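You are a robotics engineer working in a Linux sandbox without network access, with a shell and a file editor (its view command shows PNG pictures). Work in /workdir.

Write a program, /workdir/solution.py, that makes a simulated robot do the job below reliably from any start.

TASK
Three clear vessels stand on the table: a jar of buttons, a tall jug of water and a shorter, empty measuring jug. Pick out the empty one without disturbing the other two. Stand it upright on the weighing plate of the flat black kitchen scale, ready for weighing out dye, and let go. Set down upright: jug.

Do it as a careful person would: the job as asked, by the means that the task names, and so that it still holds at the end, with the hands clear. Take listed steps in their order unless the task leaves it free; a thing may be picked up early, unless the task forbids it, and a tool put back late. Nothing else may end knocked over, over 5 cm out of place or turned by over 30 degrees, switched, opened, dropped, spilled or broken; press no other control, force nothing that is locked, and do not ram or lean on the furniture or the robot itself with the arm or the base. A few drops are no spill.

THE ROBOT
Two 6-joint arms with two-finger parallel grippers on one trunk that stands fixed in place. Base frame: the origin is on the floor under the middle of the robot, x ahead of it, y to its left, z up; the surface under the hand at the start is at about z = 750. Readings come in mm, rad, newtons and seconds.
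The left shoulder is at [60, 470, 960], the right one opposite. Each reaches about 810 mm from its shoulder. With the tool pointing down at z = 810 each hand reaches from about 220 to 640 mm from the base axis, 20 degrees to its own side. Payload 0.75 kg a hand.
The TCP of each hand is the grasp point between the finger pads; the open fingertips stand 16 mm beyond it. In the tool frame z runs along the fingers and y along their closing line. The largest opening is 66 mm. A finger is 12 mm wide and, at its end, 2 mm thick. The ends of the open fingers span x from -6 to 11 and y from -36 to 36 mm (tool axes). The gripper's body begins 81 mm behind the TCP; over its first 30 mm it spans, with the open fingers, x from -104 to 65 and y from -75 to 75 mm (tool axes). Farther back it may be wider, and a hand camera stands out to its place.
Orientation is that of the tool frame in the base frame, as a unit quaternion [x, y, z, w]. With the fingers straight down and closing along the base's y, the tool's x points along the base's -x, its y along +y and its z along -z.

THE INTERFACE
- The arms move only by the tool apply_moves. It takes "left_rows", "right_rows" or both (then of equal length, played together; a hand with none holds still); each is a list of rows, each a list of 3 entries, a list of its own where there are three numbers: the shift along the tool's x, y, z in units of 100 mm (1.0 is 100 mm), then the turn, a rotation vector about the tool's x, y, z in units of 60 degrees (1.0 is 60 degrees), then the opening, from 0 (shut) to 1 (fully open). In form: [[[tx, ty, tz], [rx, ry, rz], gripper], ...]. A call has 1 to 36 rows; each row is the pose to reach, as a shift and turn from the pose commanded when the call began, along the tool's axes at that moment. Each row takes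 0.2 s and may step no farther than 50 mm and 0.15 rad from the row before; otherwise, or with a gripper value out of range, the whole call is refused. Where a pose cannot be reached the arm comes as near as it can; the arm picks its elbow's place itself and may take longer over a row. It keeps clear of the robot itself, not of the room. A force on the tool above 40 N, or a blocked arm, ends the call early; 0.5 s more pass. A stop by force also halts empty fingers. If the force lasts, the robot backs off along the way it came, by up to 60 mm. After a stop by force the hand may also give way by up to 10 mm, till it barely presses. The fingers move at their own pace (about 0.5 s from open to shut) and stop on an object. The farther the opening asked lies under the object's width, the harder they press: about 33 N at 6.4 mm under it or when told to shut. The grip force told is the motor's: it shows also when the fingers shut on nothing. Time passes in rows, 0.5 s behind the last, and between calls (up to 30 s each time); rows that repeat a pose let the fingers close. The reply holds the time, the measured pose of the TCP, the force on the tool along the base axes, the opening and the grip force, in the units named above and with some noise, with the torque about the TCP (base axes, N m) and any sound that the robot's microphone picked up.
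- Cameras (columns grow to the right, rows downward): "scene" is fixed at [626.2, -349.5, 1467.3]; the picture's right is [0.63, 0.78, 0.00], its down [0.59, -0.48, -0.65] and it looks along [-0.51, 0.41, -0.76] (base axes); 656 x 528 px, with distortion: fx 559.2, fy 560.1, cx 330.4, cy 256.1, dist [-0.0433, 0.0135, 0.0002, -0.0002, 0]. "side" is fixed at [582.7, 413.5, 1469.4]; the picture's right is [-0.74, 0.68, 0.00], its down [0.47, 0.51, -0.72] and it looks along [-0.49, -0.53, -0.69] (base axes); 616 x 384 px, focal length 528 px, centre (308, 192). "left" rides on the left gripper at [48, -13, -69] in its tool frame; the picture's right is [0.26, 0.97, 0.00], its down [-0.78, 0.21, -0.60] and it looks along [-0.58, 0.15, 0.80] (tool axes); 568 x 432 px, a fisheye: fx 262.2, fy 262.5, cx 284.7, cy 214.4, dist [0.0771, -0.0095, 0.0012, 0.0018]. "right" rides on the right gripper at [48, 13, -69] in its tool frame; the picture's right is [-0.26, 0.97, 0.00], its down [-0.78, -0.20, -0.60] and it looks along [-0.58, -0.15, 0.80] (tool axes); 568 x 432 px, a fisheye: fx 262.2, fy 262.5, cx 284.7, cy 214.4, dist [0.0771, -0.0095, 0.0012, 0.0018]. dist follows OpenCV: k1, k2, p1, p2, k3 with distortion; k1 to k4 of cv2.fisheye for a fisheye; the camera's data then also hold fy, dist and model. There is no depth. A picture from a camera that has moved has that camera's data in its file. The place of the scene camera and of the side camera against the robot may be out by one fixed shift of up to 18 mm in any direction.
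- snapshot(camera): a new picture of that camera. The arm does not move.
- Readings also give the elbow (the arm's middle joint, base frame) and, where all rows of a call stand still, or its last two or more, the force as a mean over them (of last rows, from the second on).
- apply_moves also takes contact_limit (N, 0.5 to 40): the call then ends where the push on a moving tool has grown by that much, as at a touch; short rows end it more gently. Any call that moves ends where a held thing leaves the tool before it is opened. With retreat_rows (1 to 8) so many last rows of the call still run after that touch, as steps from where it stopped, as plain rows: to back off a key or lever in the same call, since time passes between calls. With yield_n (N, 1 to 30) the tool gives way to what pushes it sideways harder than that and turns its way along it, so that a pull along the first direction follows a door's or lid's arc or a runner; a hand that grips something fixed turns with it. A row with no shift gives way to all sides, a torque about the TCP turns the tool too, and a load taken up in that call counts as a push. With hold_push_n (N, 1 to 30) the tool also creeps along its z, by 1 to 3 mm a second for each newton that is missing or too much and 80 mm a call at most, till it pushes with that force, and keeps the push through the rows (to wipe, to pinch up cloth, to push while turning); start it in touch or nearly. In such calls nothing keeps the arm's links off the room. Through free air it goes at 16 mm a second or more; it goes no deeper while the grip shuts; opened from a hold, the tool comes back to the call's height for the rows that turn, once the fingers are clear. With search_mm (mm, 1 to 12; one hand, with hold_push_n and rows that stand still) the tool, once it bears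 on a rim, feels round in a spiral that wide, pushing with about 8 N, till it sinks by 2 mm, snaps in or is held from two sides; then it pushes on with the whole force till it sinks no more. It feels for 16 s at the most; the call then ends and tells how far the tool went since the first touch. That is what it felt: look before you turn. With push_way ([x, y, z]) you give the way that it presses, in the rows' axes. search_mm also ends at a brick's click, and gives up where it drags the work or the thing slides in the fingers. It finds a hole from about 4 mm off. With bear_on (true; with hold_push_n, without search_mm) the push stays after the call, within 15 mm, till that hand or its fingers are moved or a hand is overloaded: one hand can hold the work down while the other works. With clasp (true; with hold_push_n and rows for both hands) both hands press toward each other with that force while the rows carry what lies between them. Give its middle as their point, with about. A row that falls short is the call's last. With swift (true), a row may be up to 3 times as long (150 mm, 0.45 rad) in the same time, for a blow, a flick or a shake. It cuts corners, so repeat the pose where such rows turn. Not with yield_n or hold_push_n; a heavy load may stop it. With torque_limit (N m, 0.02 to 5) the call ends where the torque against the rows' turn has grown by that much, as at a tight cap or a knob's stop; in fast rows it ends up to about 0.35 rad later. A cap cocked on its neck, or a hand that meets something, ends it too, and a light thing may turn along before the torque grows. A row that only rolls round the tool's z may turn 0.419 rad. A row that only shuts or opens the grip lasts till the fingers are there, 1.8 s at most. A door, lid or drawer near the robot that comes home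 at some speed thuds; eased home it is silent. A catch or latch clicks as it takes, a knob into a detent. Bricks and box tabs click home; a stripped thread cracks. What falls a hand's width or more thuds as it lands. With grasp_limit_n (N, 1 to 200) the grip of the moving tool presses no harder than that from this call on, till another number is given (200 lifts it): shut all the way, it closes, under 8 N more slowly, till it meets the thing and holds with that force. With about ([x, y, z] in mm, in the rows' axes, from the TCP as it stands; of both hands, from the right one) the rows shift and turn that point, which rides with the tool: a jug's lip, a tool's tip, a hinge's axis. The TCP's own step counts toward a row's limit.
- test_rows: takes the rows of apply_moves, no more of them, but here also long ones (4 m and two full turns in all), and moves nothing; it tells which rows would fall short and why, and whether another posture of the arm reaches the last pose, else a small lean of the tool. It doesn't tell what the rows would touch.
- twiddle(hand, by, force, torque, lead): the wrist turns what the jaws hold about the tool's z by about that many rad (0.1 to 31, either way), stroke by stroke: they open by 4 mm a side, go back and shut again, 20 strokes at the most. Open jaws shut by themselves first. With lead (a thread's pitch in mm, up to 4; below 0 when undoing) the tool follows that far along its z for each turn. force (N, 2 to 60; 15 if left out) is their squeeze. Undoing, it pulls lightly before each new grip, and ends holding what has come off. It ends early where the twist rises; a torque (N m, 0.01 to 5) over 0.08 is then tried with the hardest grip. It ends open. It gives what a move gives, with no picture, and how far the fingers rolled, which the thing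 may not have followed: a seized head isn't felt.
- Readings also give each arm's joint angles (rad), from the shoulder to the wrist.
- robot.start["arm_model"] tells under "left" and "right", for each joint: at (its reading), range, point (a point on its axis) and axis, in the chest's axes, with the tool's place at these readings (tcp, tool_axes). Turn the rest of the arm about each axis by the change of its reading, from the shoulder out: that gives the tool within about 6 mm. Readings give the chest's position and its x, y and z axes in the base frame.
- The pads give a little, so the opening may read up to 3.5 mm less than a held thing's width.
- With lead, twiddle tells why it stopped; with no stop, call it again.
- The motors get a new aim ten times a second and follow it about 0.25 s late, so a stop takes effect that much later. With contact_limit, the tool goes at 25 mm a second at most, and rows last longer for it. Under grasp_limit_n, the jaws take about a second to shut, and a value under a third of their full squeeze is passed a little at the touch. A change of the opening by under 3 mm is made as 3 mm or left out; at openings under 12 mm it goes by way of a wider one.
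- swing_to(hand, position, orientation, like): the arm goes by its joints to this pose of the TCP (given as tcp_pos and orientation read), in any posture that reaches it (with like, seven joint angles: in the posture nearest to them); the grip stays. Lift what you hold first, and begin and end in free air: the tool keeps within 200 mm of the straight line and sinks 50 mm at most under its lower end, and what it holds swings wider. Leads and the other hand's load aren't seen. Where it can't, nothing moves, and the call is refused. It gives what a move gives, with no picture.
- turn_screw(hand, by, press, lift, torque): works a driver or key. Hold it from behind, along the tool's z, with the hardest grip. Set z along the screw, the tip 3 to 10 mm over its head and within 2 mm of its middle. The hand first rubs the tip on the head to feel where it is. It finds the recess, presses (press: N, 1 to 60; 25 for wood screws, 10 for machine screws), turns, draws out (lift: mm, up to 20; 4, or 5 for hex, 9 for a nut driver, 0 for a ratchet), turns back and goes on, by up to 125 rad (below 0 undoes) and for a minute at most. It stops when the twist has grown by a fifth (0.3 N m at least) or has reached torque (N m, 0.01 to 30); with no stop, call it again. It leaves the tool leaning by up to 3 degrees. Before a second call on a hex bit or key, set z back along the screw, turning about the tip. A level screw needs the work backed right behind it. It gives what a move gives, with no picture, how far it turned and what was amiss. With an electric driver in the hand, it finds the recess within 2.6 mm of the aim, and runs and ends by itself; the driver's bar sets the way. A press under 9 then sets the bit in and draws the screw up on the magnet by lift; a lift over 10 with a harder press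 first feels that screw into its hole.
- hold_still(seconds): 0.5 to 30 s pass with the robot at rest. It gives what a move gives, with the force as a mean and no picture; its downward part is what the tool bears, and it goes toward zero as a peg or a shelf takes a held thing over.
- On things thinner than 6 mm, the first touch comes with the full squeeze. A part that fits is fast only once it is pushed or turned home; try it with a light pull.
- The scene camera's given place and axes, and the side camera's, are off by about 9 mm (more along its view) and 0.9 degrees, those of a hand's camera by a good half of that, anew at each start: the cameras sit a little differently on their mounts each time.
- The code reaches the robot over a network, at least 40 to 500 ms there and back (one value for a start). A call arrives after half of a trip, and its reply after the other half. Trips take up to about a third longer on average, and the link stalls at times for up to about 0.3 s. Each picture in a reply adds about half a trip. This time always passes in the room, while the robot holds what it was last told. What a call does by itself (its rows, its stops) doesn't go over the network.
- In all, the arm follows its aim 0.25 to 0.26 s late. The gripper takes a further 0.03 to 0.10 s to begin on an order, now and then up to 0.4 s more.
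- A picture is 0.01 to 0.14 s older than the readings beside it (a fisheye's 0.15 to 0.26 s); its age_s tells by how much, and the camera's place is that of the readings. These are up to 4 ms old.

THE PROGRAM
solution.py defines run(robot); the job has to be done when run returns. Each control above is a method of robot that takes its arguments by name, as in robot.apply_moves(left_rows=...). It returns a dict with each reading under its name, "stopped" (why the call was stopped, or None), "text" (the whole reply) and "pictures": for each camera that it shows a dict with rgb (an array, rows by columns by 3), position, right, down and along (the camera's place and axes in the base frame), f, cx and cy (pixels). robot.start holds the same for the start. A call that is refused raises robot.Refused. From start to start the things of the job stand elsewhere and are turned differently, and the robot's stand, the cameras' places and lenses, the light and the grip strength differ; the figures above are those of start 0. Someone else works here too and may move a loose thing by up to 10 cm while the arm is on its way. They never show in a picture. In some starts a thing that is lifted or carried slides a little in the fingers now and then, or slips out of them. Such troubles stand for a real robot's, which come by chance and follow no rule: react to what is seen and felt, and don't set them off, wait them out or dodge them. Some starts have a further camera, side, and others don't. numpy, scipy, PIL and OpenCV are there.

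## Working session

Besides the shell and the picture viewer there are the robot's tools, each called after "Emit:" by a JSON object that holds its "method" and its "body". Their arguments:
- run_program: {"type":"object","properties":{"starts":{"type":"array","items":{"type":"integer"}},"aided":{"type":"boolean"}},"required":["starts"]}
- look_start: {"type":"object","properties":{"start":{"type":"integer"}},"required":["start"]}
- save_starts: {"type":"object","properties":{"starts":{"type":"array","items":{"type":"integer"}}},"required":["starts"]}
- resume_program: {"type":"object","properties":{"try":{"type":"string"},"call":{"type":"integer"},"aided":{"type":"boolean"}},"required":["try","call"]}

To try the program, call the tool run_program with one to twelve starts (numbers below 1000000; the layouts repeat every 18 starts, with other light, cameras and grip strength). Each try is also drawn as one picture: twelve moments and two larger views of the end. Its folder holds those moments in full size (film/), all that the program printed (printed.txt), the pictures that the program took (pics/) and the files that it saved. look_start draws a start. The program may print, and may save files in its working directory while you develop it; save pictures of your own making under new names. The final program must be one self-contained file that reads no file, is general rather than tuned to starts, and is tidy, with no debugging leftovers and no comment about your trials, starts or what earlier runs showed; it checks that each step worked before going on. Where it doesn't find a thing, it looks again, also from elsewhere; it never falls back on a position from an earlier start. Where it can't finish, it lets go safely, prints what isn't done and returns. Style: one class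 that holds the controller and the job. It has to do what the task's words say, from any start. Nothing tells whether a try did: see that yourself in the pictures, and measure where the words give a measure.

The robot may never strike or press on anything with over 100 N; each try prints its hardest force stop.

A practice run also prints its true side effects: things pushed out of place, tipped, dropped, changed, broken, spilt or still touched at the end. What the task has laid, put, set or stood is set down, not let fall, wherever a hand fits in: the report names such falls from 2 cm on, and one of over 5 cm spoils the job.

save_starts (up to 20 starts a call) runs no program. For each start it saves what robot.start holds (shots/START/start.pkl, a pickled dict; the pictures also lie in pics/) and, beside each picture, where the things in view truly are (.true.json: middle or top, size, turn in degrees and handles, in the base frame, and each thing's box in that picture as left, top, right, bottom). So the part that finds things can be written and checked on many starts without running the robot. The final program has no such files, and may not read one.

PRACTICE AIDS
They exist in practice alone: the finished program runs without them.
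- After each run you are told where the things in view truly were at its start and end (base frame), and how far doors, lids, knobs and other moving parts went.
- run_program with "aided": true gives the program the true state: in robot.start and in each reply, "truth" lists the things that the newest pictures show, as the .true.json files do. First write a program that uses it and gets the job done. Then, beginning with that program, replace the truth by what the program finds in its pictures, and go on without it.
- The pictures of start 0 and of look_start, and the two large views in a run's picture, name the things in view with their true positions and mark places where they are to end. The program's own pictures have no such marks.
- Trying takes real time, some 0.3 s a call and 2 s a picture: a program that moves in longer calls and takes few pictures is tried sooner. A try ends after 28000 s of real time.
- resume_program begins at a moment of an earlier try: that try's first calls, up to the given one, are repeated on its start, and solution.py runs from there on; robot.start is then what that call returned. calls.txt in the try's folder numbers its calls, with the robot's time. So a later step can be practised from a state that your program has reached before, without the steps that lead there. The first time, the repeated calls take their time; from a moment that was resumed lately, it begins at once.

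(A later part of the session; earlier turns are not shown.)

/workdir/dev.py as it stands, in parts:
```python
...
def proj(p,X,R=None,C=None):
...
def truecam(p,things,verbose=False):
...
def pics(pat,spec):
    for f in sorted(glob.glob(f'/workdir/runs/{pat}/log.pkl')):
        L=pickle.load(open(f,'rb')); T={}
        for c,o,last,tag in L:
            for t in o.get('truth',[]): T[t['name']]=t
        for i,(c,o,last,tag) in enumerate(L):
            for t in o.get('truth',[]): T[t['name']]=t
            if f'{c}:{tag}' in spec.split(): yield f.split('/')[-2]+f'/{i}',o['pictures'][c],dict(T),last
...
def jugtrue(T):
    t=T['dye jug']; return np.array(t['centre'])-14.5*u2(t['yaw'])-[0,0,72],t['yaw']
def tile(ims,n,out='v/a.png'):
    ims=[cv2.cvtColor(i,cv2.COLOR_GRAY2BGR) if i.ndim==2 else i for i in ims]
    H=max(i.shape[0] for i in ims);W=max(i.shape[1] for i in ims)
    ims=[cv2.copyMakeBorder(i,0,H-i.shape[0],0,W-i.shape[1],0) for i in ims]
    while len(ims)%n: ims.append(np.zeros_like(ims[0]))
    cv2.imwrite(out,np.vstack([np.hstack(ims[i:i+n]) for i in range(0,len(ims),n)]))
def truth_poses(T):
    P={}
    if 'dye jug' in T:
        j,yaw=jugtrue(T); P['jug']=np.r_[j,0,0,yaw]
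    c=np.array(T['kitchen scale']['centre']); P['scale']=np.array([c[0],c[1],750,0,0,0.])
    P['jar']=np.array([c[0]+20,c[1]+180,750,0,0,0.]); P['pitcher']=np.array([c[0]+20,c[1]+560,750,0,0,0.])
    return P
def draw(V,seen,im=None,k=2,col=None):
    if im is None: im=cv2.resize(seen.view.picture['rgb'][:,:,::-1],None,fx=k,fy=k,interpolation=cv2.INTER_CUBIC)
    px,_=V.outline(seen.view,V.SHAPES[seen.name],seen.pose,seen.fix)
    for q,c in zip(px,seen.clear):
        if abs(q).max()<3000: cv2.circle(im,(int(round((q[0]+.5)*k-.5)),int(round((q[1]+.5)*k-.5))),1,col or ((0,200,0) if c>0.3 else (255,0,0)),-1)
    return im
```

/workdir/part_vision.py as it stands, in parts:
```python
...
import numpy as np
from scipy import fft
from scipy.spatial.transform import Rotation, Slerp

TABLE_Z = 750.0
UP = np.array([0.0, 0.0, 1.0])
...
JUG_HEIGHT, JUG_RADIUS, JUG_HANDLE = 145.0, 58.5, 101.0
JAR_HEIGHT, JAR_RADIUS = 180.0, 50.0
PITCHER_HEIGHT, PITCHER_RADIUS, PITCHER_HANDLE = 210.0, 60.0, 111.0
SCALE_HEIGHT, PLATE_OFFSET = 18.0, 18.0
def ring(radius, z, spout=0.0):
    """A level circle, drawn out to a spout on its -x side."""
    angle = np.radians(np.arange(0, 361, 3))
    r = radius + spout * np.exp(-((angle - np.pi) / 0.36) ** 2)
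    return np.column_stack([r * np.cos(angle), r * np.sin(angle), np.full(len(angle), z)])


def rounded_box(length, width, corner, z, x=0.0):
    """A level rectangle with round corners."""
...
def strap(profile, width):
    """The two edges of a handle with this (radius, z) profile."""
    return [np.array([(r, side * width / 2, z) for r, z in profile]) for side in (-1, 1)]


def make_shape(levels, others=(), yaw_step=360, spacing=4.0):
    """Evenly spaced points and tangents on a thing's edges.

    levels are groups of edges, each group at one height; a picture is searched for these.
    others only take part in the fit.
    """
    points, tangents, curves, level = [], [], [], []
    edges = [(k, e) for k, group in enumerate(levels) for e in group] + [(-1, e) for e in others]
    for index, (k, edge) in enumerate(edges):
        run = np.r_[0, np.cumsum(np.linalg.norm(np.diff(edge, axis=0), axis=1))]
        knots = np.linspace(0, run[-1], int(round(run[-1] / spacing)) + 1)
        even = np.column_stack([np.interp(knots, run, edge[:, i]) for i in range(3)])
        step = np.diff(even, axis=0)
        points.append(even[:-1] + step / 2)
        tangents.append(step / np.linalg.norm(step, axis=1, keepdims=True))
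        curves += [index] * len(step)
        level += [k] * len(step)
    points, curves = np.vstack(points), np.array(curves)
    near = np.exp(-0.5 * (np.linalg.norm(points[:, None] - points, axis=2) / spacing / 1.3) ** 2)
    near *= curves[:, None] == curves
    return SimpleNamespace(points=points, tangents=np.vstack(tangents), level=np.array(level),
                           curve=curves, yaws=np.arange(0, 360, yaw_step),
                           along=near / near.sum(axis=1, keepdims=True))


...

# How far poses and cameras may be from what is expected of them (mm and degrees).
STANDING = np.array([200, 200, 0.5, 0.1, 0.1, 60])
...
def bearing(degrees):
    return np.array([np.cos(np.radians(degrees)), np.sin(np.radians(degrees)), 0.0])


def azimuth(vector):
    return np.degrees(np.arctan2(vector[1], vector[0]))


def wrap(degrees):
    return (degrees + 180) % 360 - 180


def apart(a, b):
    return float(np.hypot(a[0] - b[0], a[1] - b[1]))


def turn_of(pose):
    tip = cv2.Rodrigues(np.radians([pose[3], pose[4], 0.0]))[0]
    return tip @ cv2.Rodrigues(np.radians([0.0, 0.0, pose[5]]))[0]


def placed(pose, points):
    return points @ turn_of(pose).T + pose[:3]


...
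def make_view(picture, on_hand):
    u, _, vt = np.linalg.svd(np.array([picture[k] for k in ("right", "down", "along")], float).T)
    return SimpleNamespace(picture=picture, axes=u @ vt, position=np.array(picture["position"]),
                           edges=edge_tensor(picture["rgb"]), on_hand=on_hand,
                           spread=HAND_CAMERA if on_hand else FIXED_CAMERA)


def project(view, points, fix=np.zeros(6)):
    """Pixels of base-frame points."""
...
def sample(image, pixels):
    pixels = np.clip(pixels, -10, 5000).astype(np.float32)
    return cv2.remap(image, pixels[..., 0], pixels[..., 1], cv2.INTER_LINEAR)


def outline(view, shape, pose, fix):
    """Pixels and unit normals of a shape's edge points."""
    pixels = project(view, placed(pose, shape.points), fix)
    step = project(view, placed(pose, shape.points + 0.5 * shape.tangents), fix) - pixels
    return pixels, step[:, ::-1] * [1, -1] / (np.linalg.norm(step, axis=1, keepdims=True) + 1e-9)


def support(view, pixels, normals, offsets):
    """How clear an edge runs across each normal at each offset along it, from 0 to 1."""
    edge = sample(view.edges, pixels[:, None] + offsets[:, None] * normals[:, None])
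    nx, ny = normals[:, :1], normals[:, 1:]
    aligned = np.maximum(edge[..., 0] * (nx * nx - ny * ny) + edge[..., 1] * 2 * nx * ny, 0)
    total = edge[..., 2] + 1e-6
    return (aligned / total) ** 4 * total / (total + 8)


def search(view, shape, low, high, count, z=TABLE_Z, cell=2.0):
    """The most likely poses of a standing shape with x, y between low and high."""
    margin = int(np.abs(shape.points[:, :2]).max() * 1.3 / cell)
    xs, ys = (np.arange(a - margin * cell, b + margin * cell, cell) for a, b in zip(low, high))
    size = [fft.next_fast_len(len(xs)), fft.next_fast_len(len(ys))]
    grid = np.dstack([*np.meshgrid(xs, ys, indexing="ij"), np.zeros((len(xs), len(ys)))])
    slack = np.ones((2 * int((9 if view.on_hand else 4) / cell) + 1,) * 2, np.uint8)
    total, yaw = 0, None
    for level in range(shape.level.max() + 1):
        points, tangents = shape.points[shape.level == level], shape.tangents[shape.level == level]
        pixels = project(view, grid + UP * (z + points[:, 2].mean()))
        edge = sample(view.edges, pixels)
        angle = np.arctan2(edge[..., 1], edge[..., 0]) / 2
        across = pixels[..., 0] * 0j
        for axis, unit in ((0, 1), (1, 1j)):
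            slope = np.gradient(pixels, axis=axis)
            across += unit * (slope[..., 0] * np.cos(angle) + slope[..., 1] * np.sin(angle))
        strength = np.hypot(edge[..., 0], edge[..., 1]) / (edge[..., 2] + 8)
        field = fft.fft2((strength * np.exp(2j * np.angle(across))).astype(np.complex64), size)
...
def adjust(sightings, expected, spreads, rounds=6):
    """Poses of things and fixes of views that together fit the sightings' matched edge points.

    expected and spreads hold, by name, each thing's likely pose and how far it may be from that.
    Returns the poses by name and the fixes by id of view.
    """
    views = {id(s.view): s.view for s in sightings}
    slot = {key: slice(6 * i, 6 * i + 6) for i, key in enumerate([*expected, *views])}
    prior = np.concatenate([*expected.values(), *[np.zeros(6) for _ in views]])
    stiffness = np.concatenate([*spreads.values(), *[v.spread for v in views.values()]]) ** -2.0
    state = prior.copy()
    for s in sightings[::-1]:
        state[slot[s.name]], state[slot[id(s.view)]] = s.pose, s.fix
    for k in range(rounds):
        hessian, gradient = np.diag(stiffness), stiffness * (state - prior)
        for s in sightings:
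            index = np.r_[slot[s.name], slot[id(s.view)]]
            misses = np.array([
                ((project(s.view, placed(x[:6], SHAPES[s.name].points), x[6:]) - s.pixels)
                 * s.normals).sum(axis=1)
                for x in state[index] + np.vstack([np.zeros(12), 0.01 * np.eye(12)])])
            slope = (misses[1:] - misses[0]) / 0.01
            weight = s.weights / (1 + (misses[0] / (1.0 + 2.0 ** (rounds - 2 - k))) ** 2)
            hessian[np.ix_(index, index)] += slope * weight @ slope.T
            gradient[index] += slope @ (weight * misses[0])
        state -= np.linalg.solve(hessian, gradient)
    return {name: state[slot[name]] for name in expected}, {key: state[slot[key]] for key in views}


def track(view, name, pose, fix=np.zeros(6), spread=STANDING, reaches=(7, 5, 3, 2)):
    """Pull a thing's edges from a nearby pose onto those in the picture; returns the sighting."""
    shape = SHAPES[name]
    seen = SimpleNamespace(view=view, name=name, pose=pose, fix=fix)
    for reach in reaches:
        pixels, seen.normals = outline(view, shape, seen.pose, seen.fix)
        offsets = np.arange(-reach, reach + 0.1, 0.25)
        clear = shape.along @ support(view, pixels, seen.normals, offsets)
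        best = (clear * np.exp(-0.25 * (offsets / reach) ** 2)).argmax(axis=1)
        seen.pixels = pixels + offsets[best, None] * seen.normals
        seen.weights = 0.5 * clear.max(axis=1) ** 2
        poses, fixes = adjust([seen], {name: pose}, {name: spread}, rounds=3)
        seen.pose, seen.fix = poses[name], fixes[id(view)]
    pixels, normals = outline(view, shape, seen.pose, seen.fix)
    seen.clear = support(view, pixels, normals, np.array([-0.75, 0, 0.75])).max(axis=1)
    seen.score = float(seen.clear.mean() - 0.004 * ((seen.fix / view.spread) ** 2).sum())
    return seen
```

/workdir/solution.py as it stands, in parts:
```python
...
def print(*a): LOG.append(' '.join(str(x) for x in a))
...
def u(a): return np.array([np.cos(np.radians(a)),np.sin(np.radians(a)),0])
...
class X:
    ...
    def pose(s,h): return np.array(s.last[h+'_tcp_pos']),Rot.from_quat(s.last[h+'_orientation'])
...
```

View /workdir/v/a.png

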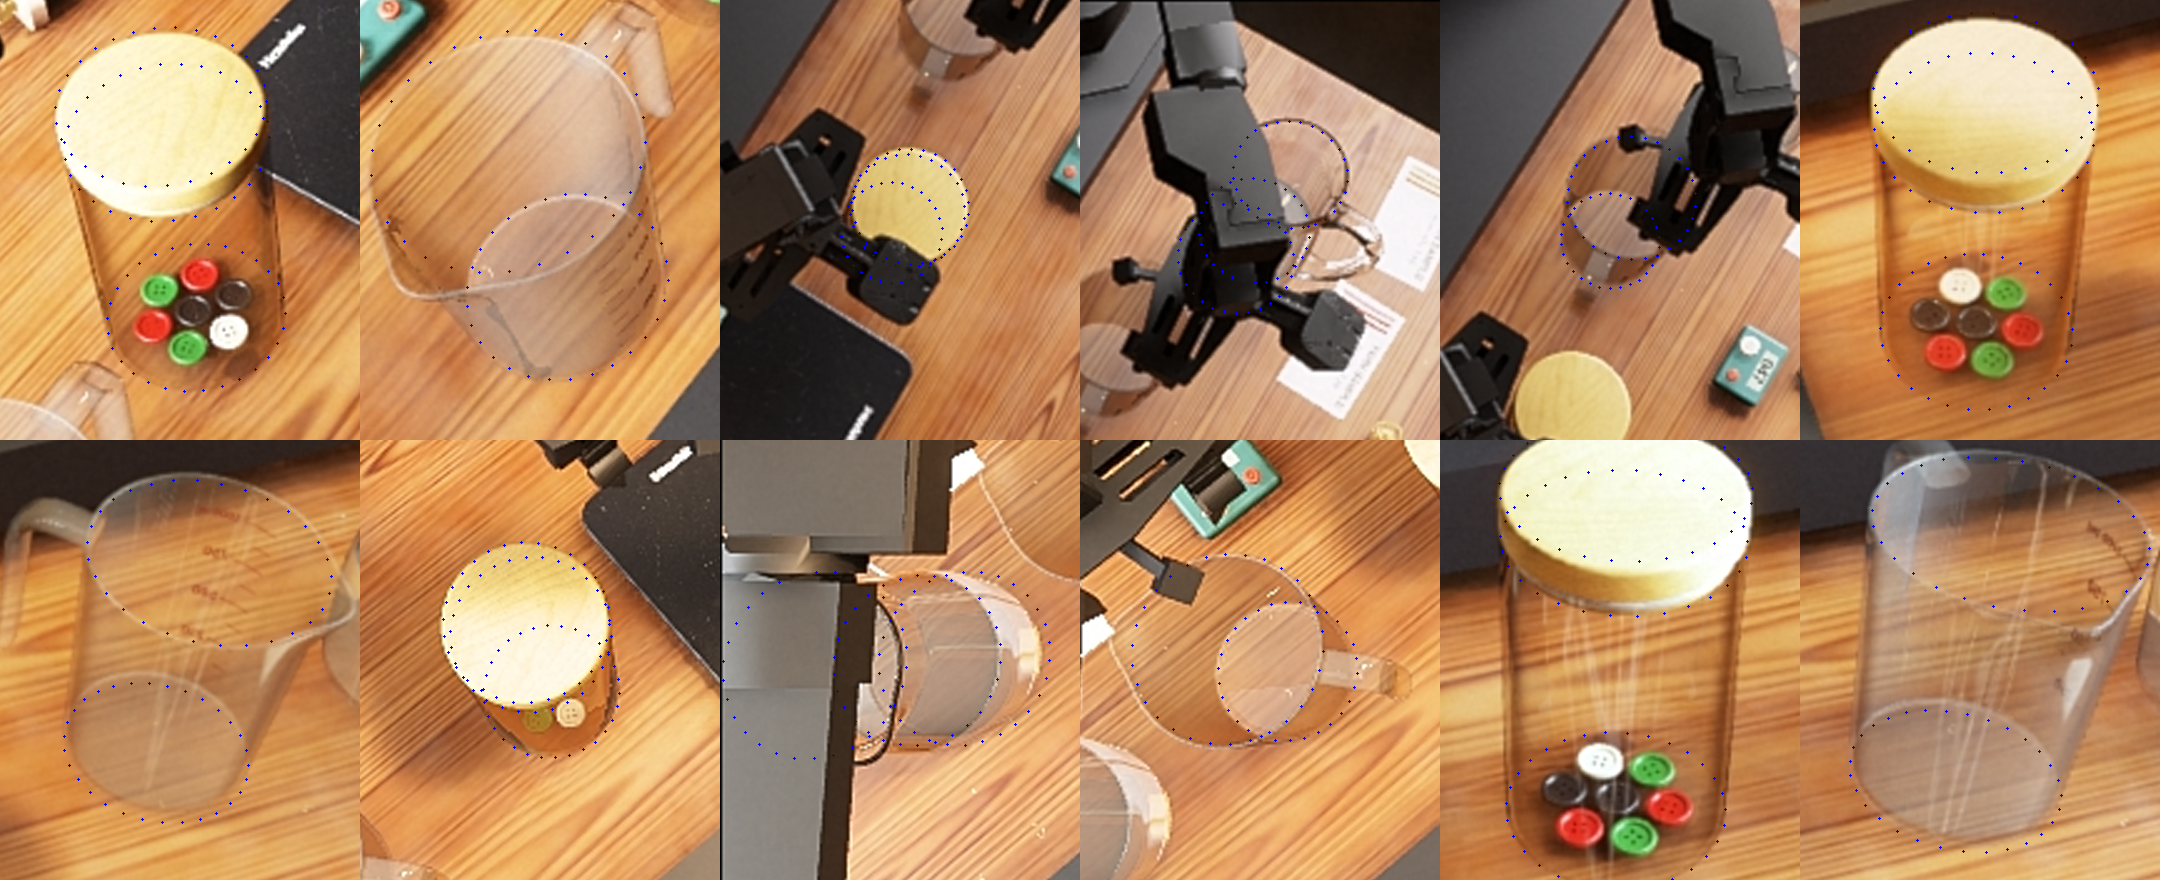

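```bash
cd /workdir && cp part_vision.py part_vision_old.py && python3 - <<'EOF'
s=open('part_vision.py').read()
a=s.index('def make_shape'); b=s.index('# How far poses')
s=s[:a]+'''def evenly(line, measure, spacing):
    """Points and unit tangents along a line, evenly spaced in measure (its points in any units)."""
    run = np.r_[0, np.cumsum(np.linalg.norm(np.diff(measure, axis=0), axis=1))]
    knots = np.linspace(0, run[-1], int(np.clip(run[-1] / spacing, 1, 400)) + 1)
    even = np.column_stack([np.interp(knots, run, line[:, i]) for i in range(3)])
    step = np.diff(even, axis=0)
    return even[:-1] + step / 2, step / (np.linalg.norm(step, axis=1, keepdims=True) + 1e-9)


def shape(top, lower=(), edges=(), near=(), far=(), wall=None, yaw_step=360):
    """A thing's edges.  Pictures are searched for the level ones, top and lower.

    Of the rings in near and far only that half shows; wall is a (radius, z) at foot and rim.
    """
    return SimpleNamespace(levels=[level for level in (top, lower) if level], edges=edges,
                           near=near, far=far, wall=wall, yaws=np.arange(0, 360, yaw_step))


JUG_TOP = [ring(JUG_RADIUS, JUG_HEIGHT, 13.0), *strap([(61, 140), (94, 140)], 20)]
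PITCHER_TOP = [ring(50.5, PITCHER_HEIGHT, 11.0)]
SCALE_TOP = [rounded_box(220, 170, 16, SCALE_HEIGHT), rounded_box(26, 60, 1, SCALE_HEIGHT, -87)]
SHAPES = {
    "jug": shape(JUG_TOP, [ring(48.5, 3)], [*JUG_TOP, ring(48.5, 3)],
                 wall=[(49.5, 5), (58, 135)], yaw_step=15),
    "jar": shape([ring(49, 170)], [ring(47, 6)], far=[ring(49, JAR_HEIGHT - 2)],
                 near=[ring(49, 156), ring(47, 6)], wall=[(49.5, 15), (49.5, 145)]),
    "pitcher": shape(PITCHER_TOP, [ring(54, 80)], [*PITCHER_TOP, ring(54, 80)],
                     near=[ring(55, 6)], wall=[(59, 30), (51, 190)], yaw_step=20),
    "scale": shape(SCALE_TOP, edges=SCALE_TOP, yaw_step=5),
}

'''+s[b:]
a=s.index('def outline'); b=s.index('def support')
s=s[:a]+'''def edge_points(view, name, pose, fix):
    """Points and tangents, in a thing's own axes, on those of its edges that a view holds."""
    form = SHAPES[name]
    eye = (view.position + fix[:3] - pose[:3]) @ turn_of(pose)
    toward = turn_of([0, 0, 0, 0, 0, azimuth(eye)]).T
    lines = [*form.edges, *[np.vstack([r[90:-1], r[:31]]) @ toward for r in form.near],
             *[r[30:91] @ toward for r in form.far]]
    if form.wall:
        (r0, z0), (r1, z1) = form.wall
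        cosine = (r0 + (r1 - r0) * (eye[2] - z0) / (z1 - z0)) / np.hypot(*eye[:2])
        for side in (-1, 1) if cosine < 0.8 else ():
            out = bearing(azimuth(eye) + side * np.degrees(np.arccos(cosine)))
            lines.append(np.linspace(r0 * out + z0 * UP, r1 * out + z1 * UP, 12))
    spaced = [evenly(line, project(view, placed(pose, line), fix), 3.0) for line in lines]
    points, tangents = (np.vstack(part) for part in zip(*spaced))
    pixels = project(view, placed(pose, points), fix)
    inside = np.all((pixels > 2) & (pixels < np.array(view.edges.shape[1::-1]) - 3), axis=1)
    return points[inside], tangents[inside]


def outline(seen):
    """Pixels and unit normals of a sighting's edge points."""
    pixels, ahead = (project(seen.view, placed(seen.pose, seen.points + k * seen.tangents), seen.fix)
                     for k in (0, 0.5))
    step = ahead - pixels
    return pixels, step[:, ::-1] * [1, -1] / (np.linalg.norm(step, axis=1, keepdims=True) + 1e-9)


'''+s[b:]
s=s.replace('''def search(view, shape, low, high, count, z=TABLE_Z, cell=2.0):
    """The most likely poses of a standing shape with x, y between low and high."""
    margin = int(np.abs(shape.points[:, :2]).max() * 1.3 / cell)''','''def search(view, name, low, high, count, z=TABLE_Z, cell=2.0):
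    """The most likely poses of an upright thing with x, y between low and high."""
    shape = SHAPES[name]
    margin = int(np.linalg.norm(np.vstack(shape.levels[0])[:, :2], axis=1).max() / cell) + 2''')
s=s.replace('''    for level in range(shape.level.max() + 1):
        points, tangents = shape.points[shape.level == level], shape.tangents[shape.level == level]
''','''    for level, lines in enumerate(shape.levels):
        points, tangents = (np.vstack(part) for part in zip(*[evenly(e, e, cell) for e in lines]))
''')
s=s.replace("SHAPES[s.name].points","s.points")
a=s.index('def track')
s=s[:a]+'''def track(view, name, pose, fix=np.zeros(6), spread=STANDING, reaches=(7, 5, 3, 2)):
    """Pull a thing's edges from a nearby pose onto those in the picture; returns the sighting."""
    seen = SimpleNamespace(view=view, name=name, pose=pose, fix=fix, score=-np.inf)
    seen.points, seen.tangents = edge_points(view, name, pose, fix)
    if len(seen.points) < 20:
        return seen
    for reach in reaches:
        pixels, seen.normals = outline(seen)
        offsets = np.arange(-reach, reach + 0.1, 0.25)
        clear = gaussian_filter1d(support(view, pixels, seen.normals, offsets), 1.5, axis=0)
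        best = (clear * np.exp(-0.25 * (offsets / reach) ** 2)).argmax(axis=1)
        seen.pixels = pixels + offsets[best, None] * seen.normals
        seen.weights = 0.5 * clear.max(axis=1) ** 2
        poses, fixes = adjust([seen], {name: pose}, {name: spread}, rounds=3)
        seen.pose, seen.fix = poses[name], fixes[id(view)]
    seen.clear = support(view, *outline(seen), np.array([-0.75, 0, 0.75])).max(axis=1)
    seen.score = float(seen.clear.mean() - 0.004 * ((seen.fix / view.spread) ** 2).sum())
    return seen
'''
s=s.replace("from scipy import fft\n","from scipy import fft\nfrom scipy.ndimage import gaussian_filter1d\n")
open('part_vision.py','w').write(s)
d=open('dev.py').read()
d=d.replace("px,_=V.outline(seen.view,V.SHAPES[seen.name],seen.pose,seen.fix)","px,_=V.outline(seen)")
open('dev.py','w').write(d)
EOF
cat > t7.py <<'EOF'
# collect true/false candidates with raw edge profiles
from dev import *
import part_vision as V,time,sys
from multiprocessing import Pool
cv2.setNumThreads(1)
def job(a):
    n,spec,p,T=a
    v=V.make_view(p,p.get('model')=='fisheye'); P=truth_poses(T); out=[]
    for name in V.SHAPES:
        for c in V.search(v,name,(150,-400),(600,650),5):
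            for dy in ((0,90,180,270) if name=='jug' else (0,180) if name=='scale' else (0,)):
                s=V.track(v,name,c+[0,0,0,0,0,dy])
                if not np.isfinite(s.score): continue
                px,nn=V.outline(s); offs=np.arange(-5,5.01,.5)
                e=V.sample(v.edges,px[:,None]+offs[:,None]*nn[:,None]); nx,ny=nn[:,:1],nn[:,1:]
                al=e[...,0]*(nx*nx-ny*ny)+e[...,1]*2*nx*ny
                near=min(P,key=lambda k:V.apart(P[k],s.pose))
                out.append(dict(n=n,spec=spec,name=name,pose=s.pose,fix=s.fix/v.spread,al=al,tot=e[...,2],err=V.apart(s.pose,P[name]),dyaw=V.wrap(s.pose[5]-P[name][5]),on=near if V.apart(P[near],s.pose)<50 else '',nn=nn,px=px))
    return out
if __name__=='__main__':
    J=[(n,spec,p,T) for spec in ('left:survey','left:top','scene:survey','side:survey') for n,p,T,last in pics('004_start*',spec)]
    t=time.time(); R=sum(Pool(2).map(job,J),[]); print(len(J),len(R),time.time()-t)
    pickle.dump(R,open('v/cands.pkl','wb'))
EOF
OMP_NUM_THREADS=1 python3 t7.py
cat > t8.py <<'EOF'
import pickle,numpy as np
from scipy.ndimage import gaussian_filter1d as g1
R=pickle.load(open('v/cands.pkl','rb'))
def ev(f,show=False):
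    res={}
    for r in R: r['s']=f(r)
    out=''
    for name in('jug','jar','pitcher','scale'):
        G=[];B=[];Y=[];O=[]
        for key in sorted({(r['n'],r['spec']) for r in R}):
            C=[r for r in R if (r['n'],r['spec'])==key and r['name']==name]
            good=[r for r in C if r['err']<40]; bad=[r['s'] for r in C if r['err']>=40 and not r['on']]; on=[r['s'] for r in C if r['err']>=40 and r['on']]
            if bad: B.append(max(bad))
            if on: O.append(max(on))
            if good:
                g=max(good,key=lambda r:r['s']); G.append(g['s']); Y.append(abs(g['dyaw'])<20)
        G=np.array(G);B=np.array(B)
        out+=f"| {name[:3]} auc {(G[:,None]>B).mean():.3f} >max {(G>B.max()).sum()}/{len(G)} yaw {sum(Y)} "
        if show: print(name,'true',np.percentile(G,[0,10,25,50,100]).round(2),'false',np.percentile(B,[50,90,100]).round(2),'on other',np.percentile(O,[50,90,100]).round(2) if O else '')
    return out
def mk(k=4,sat=8,w=1,peak=0,c0=None,pen=0.004,sm=0,pw=1):
    def f(r):
        al=np.maximum(r['al'],0);t=r['tot']+1e-6
        c=(al/t)**k*t/(t+sat)
        m=c[:,10-w:11+w].max(1)
        if peak:
            a=al[:,10-w:11+w].max(1); side=np.maximum(al[:,10-peak],al[:,10+peak])
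            m=m*np.clip(a/(a+side+1e-6)*2.5-0.75,0,1)
        if sm: m=g1(m,sm)
        m=m**pw
        if c0 is None: return m.mean()-pen*(r['fix']**2).sum()
        return (m-c0).sum()/np.sqrt(len(m))/12-pen*(r['fix']**2).sum()
    return f
if __name__=='__main__':
    for kw in [{},dict(sat=3),dict(sat=1.5),dict(sat=3,k=2),dict(sat=3,k=8),dict(sat=3,peak=6),dict(sat=3,peak=8),dict(sat=1.5,peak=6),dict(sat=1.5,peak=6,k=2),dict(sat=3,peak=6,c0=.15),dict(sat=3,peak=6,pen=.01),dict(sat=3,peak=6,pw=.5),dict(sat=3,peak=6,pw=.5,sm=3),dict(sat=3,peak=6,pw=2,sm=3)]:
        print(f'{str(kw):50s}',ev(mk(**kw)))
    ev(mk(sat=3,peak=6),True)
EOF
python3 t8.py
```

```text
40 1600 36.89777231216431
{}                                                 | jug auc 0.696 >max 5/38 yaw 28 | jar auc 0.951 >max 30/35 yaw 34 | pit auc 0.928 >max 12/23 yaw 18 | sca auc 0.931 >max 25/38 yaw 37 
{'sat': 3}                                         | jug auc 0.787 >max 15/38 yaw 29 | jar auc 0.958 >max 32/35 yaw 34 | pit auc 0.975 >max 15/23 yaw 18 | sca auc 0.942 >max 27/38 yaw 37 
{'sat': 1.5}                                       | jug auc 0.820 >max 18/38 yaw 29 | jar auc 0.958 >max 32/35 yaw 34 | pit auc 0.975 >max 14/23 yaw 18 | sca auc 0.949 >max 28/38 yaw 37 
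{'sat': 3, 'k': 2}                                 | jug auc 0.844 >max 20/38 yaw 28 | jar auc 0.946 >max 32/35 yaw 34 | pit auc 0.988 >max 20/23 yaw 18 | sca auc 0.944 >max 24/38 yaw 37 
{'sat': 3, 'k': 8}                                 | jug auc 0.707 >max 9/38 yaw 29 | jar auc 0.961 >max 32/35 yaw 34 | pit auc 0.879 >max 7/23 yaw 18 | sca auc 0.938 >max 33/38 yaw 37 
{'sat': 3, 'peak': 6}                              | jug auc 0.855 >max 20/38 yaw 29 | jar auc 0.928 >max 30/35 yaw 34 | pit auc 0.933 >max 5/23 yaw 18 | sca auc 0.928 >max 24/38 yaw 36 
{'sat': 3, 'peak': 8}                              | jug auc 0.839 >max 19/38 yaw 29 | jar auc 0.938 >max 30/35 yaw 34 | pit auc 0.951 >max 13/23 yaw 18 | sca auc 0.934 >max 24/38 yaw 36 
{'sat': 1.5, 'peak': 6}                            | jug auc 0.885 >max 23/38 yaw 29 | jar auc 0.929 >max 30/35 yaw 34 | pit auc 0.944 >max 7/23 yaw 18 | sca auc 0.932 >max 24/38 yaw 36 
{'sat': 1.5, 'peak': 6, 'k': 2}                    | jug auc 0.921 >max 28/38 yaw 29 | jar auc 0.910 >max 30/35 yaw 34 | pit auc 0.975 >max 16/23 yaw 18 | sca auc 0.928 >max 21/38 yaw 36 
{'sat': 3, 'peak': 6, 'c0': 0.15}                  | jug auc 0.844 >max 17/38 yaw 29 | jar auc 0.929 >max 30/35 yaw 34 | pit auc 0.928 >max 9/23 yaw 18 | sca auc 0.938 >max 34/38 yaw 36 
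{'sat': 3, 'peak': 6, 'pen': 0.01}                 | jug auc 0.898 >max 20/38 yaw 29 | jar auc 0.922 >max 30/35 yaw 34 | pit auc 0.937 >max 3/23 yaw 18 | sca auc 0.929 >max 24/38 yaw 36 
{'sat': 3, 'peak': 6, 'pw': 0.5}                   | jug auc 0.917 >max 30/38 yaw 29 | jar auc 0.922 >max 30/35 yaw 34 | pit auc 0.991 >max 19/23 yaw 18 | sca auc 0.935 >max 21/38 yaw 36 
{'sat': 3, 'peak': 6, 'pw': 0.5, 'sm': 3}          | jug auc 0.916 >max 29/38 yaw 28 | jar auc 0.914 >max 30/35 yaw 34 | pit auc 0.978 >max 16/23 yaw 18 | sca auc 0.936 >max 22/38 yaw 36 
{'sat': 3, 'peak': 6, 'pw': 2, 'sm': 3}            | jug auc 0.724 >max 6/38 yaw 29 | jar auc 0.922 >max 29/35 yaw 34 | pit auc 0.754 >max 0/23 yaw 18 | sca auc 0.916 >max 25/38 yaw 36 
jug true [0.15 0.28 0.34 0.42 0.63] false [0.27 0.37 0.41] on other [0.26 0.35 0.41]
jar true [0.11 0.23 0.42 0.46 0.75] false [0.18 0.23 0.28] on other [0.22 0.34 0.41]
pitcher true [0.23 0.27 0.31 0.34 0.4 ] false [0.18 0.31 0.36] on other [0.3  0.35 0.48]
scale true [0.25 0.46 0.55 0.62 0.79] false [0.35 0.41 0.57] on other [0.38 0.47 0.57]
```

```bash
cd /workdir && cat > t9.py <<'EOF'
from dev import *
import part_vision as V,time,sys
ims=[]
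for spec in sys.argv[1].split():
  for n,p,T,last in pics('004_start*',spec):
    v=V.make_view(p,p.get('model')=='fisheye'); P=truth_poses(T); j=P['jug']
    S=[V.track(v,'jug',np.r_[c[:5],j[5]]) for c in V.search(v,'jug',j[:2]-40,j[:2]+40,3)]
    s=max(S,key=lambda s:s.score)
    px,nn=V.outline(s); c=V.project(v,V.placed(s.pose,s.points*[0.9,0.9,1]),s.fix); nn=nn*np.sign(((px-c)*nn).sum(1))[:,None]
    offs=np.arange(-8,8.01,.5)
    st=V.sample(p['rgb'],px[:,None]+offs[:,None]*nn[:,None])
    st=cv2.resize(st.transpose(1,0,2)[:,:,::-1],(1000,40))
    g=st.astype(float); chroma=np.log((g[...,0]+10)/(g[...,2]+10)); chroma-=chroma.mean(0)
    ims.append(np.hstack([st,cv2.cvtColor(np.clip(128+chroma*600,0,255).astype(np.uint8),cv2.COLOR_GRAY2BGR)])); ims[-1][-2:]=0
tile(ims,1)
EOF
python3 t9.py "left:survey left:top scene:survey"
```

```text
(no output)
```

View /workdir/v/a.png

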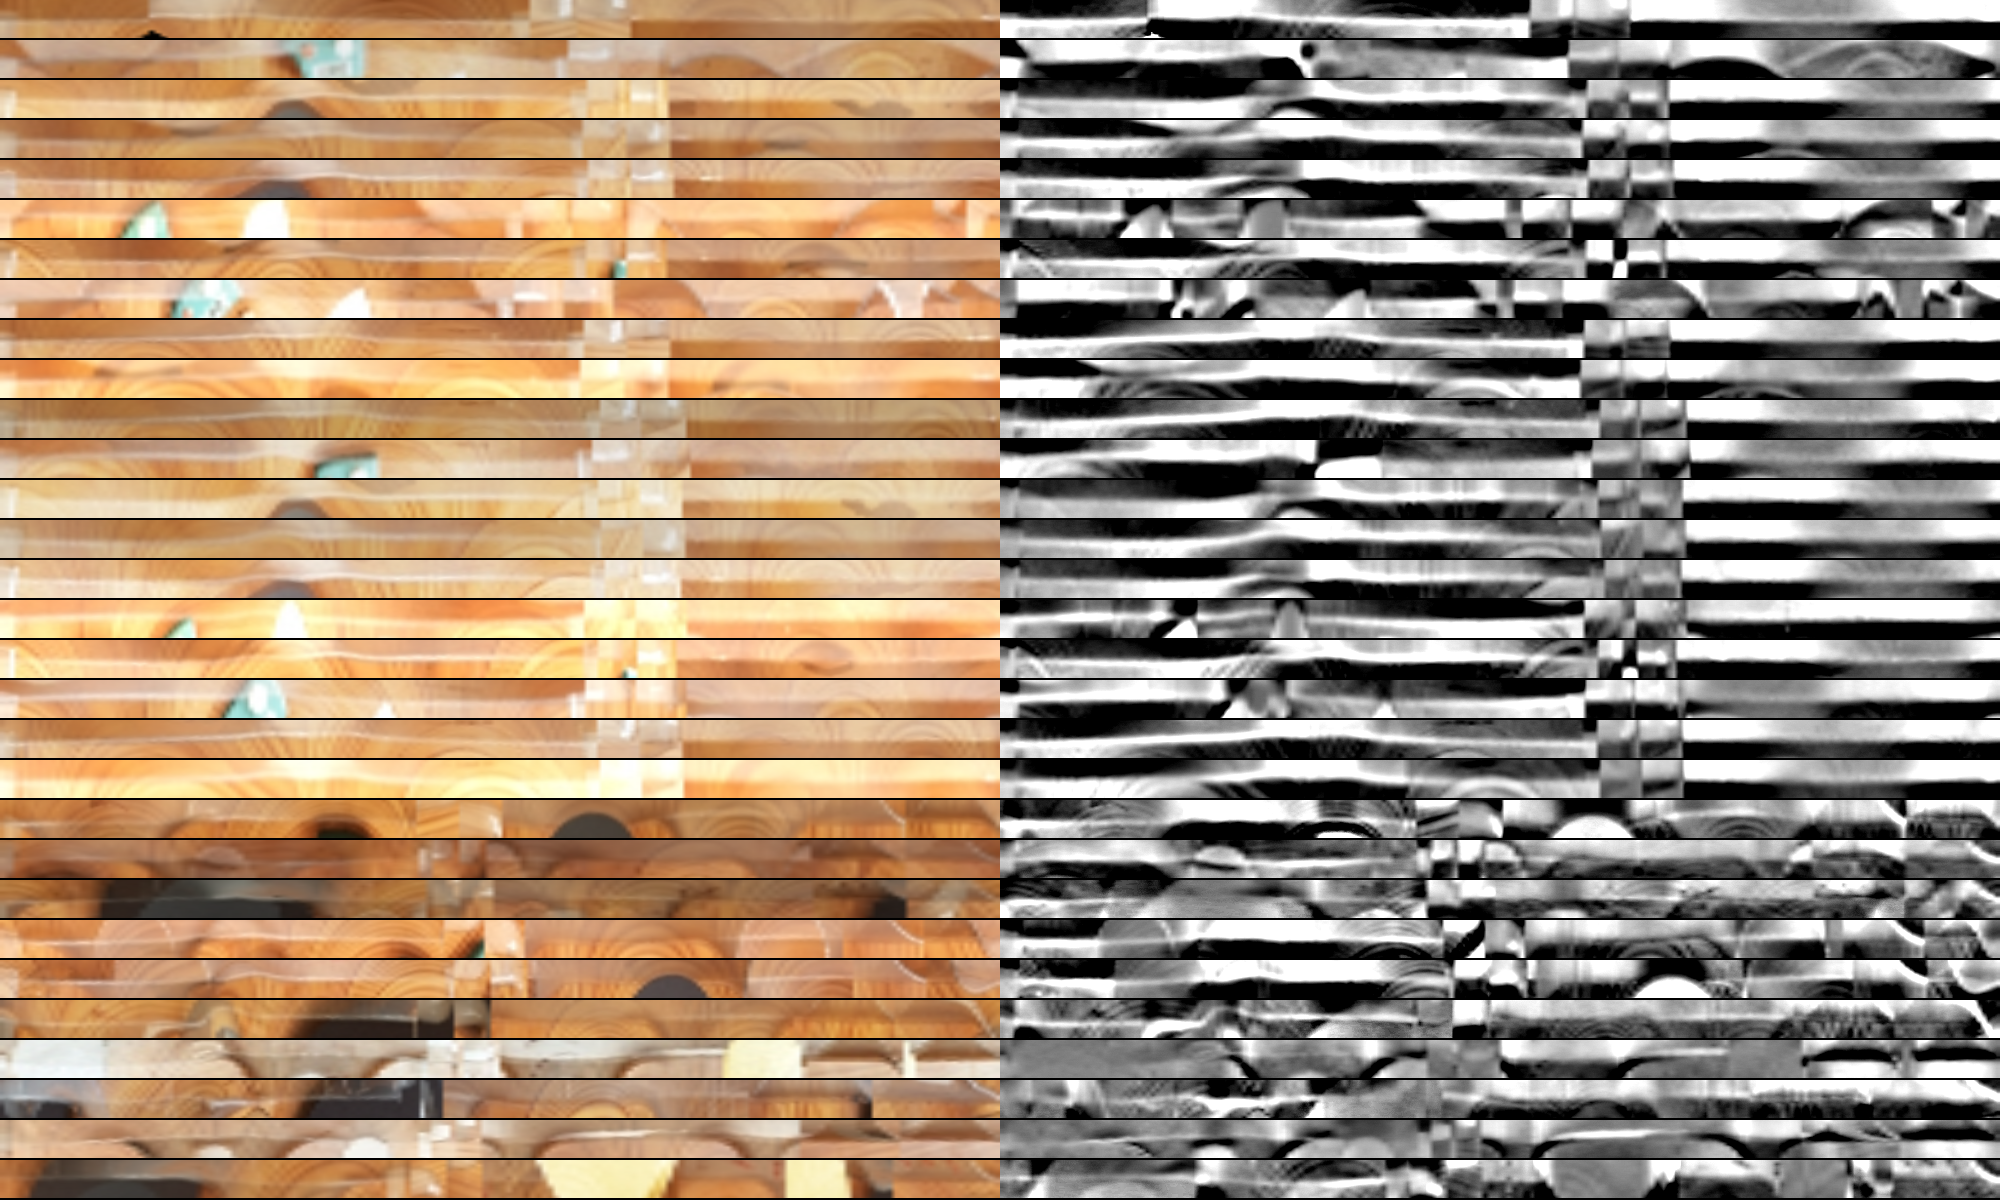

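```bash
cd /workdir && cat > t10.py <<'EOF'
from dev import *
import part_vision as V
from scipy.ndimage import gaussian_filter1d as g1
prof=[];fl=[];ims=[]
for f in sorted(glob.glob('runs/004_start*/log.pkl')):
    L=pickle.load(open(f,'rb'))
    for c,o,last,tag in L:
        if (c,tag)!=('left','top'): continue
        p=o['pictures'][c]; T={t['name']:t for t in o['truth']}
        R,C,v,rms,n=truecam(p,o['truth'])
        j,yaw=jugtrue(T)
        g=p['rgb'].astype(np.float32); ch=cv2.GaussianBlur(np.log((g[...,2]+10)/(g[...,0]+10)),(0,0),.6)
        out=[]
        for z,r0,r1 in((145,50,82),(3,40,58)):
            a=np.radians(np.arange(0,360,3)+yaw)[:,None]; r=np.arange(r0,r1,.25)
            X=np.stack([j[0]+r*np.cos(a),j[1]+r*np.sin(a),750+z+0*r*a],-1); u=proj(p,X,R,C).astype(np.float32)
            s=cv2.remap(ch,u[...,0],u[...,1],cv2.INTER_LINEAR); d=-np.gradient(g1(s,1,axis=0,mode='wrap'),axis=1)
            rr=r[d.argmax(1)]; A=np.c_[np.ones(120),np.cos(a),np.sin(a)]; m=np.ones(120,bool)
            if z>100: m[40:81]=0; m[:6]=0; m[-6:]=0
            w=m*1.
            for k in range(10):
                x=np.linalg.lstsq(A*w[:,None],rr*w,rcond=None)[0]; w=m/(1+abs(rr-A@x))
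            out.append(x.round(1)); (prof if z>100 else fl).append(rr-A[:,1:]@x[1:])
        print(f.split('/')[1],round(rms,1),n,v.round(1),out)
P=np.median(prof,0); print(np.c_[np.arange(0,61,3),P[60:81],P[60:39:-1]].round(1).T); print(np.median(P[10:40]),np.median(fl))
EOF
python3 t10.py
```

```text
004_start10 99 0 [0. 0. 0. 0. 0. 0.] [array([58.9, -7.9, -4.1]), array([47.9, -9.1, -6. ])]
004_start11 99 0 [0. 0. 0. 0. 0. 0.] [array([80.5,  2.5, -2.6]), array([48.1, -0.3, -1.7])]
004_start12 99 0 [0. 0. 0. 0. 0. 0.] [array([60.7, -1.6, -6.4]), array([48.9, -0.8, -9.1])]
004_start2 99 0 [0. 0. 0. 0. 0. 0.] [array([58.6, -7.4, -0.8]), array([48. , -9. , -3.5])]
004_start3 99 0 [0. 0. 0. 0. 0. 0.] [array([59.4, -4.4,  1.2]), array([48.5, -5.6,  1.8])]
004_start4 99 0 [0. 0. 0. 0. 0. 0.] [array([59. , -2.6, -5.8]), array([48.1, -3.3, -9.7])]
004_start5 99 0 [0. 0. 0. 0. 0. 0.] [array([62.7,  0.6, 11.9]), array([50.1, -0.4,  2.3])]
004_start6 99 0 [0. 0. 0. 0. 0. 0.] [array([59.4, -4.5, -5.6]), array([48.3, -6.6, -8. ])]
004_start8 99 0 [0. 0. 0. 0. 0. 0.] [array([59.8,  6.2,  3.1]), array([48.6,  7.6,  5.2])]
004_start9 99 0 [0. 0. 0. 0. 0. 0.] [array([76.3, -2.8, -8.7]), array([45.3, -2.2,  0.2])]
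[[ 0.   3.   6.   9.  12.  15.  18.  21.  24.  27.  30.  33.  36.  39.
  42.  45.  48.  51.  54.  57.  60. ]
 [70.1 70.  67.8 68.  65.7 65.2 64.2 63.5 61.9 61.5 60.2 59.6 59.6 59.5
  59.5 59.3 59.9 59.9 60.  60.1 59.5]
 [70.1 69.8 69.3 68.9 67.  69.7 65.2 63.5 62.1 61.5 60.4 61.9 61.6 61.3
  61.1 60.9 61.2 59.2 59.3 59.3 59.4]]
59.63772796002208 48.462931133613615
```

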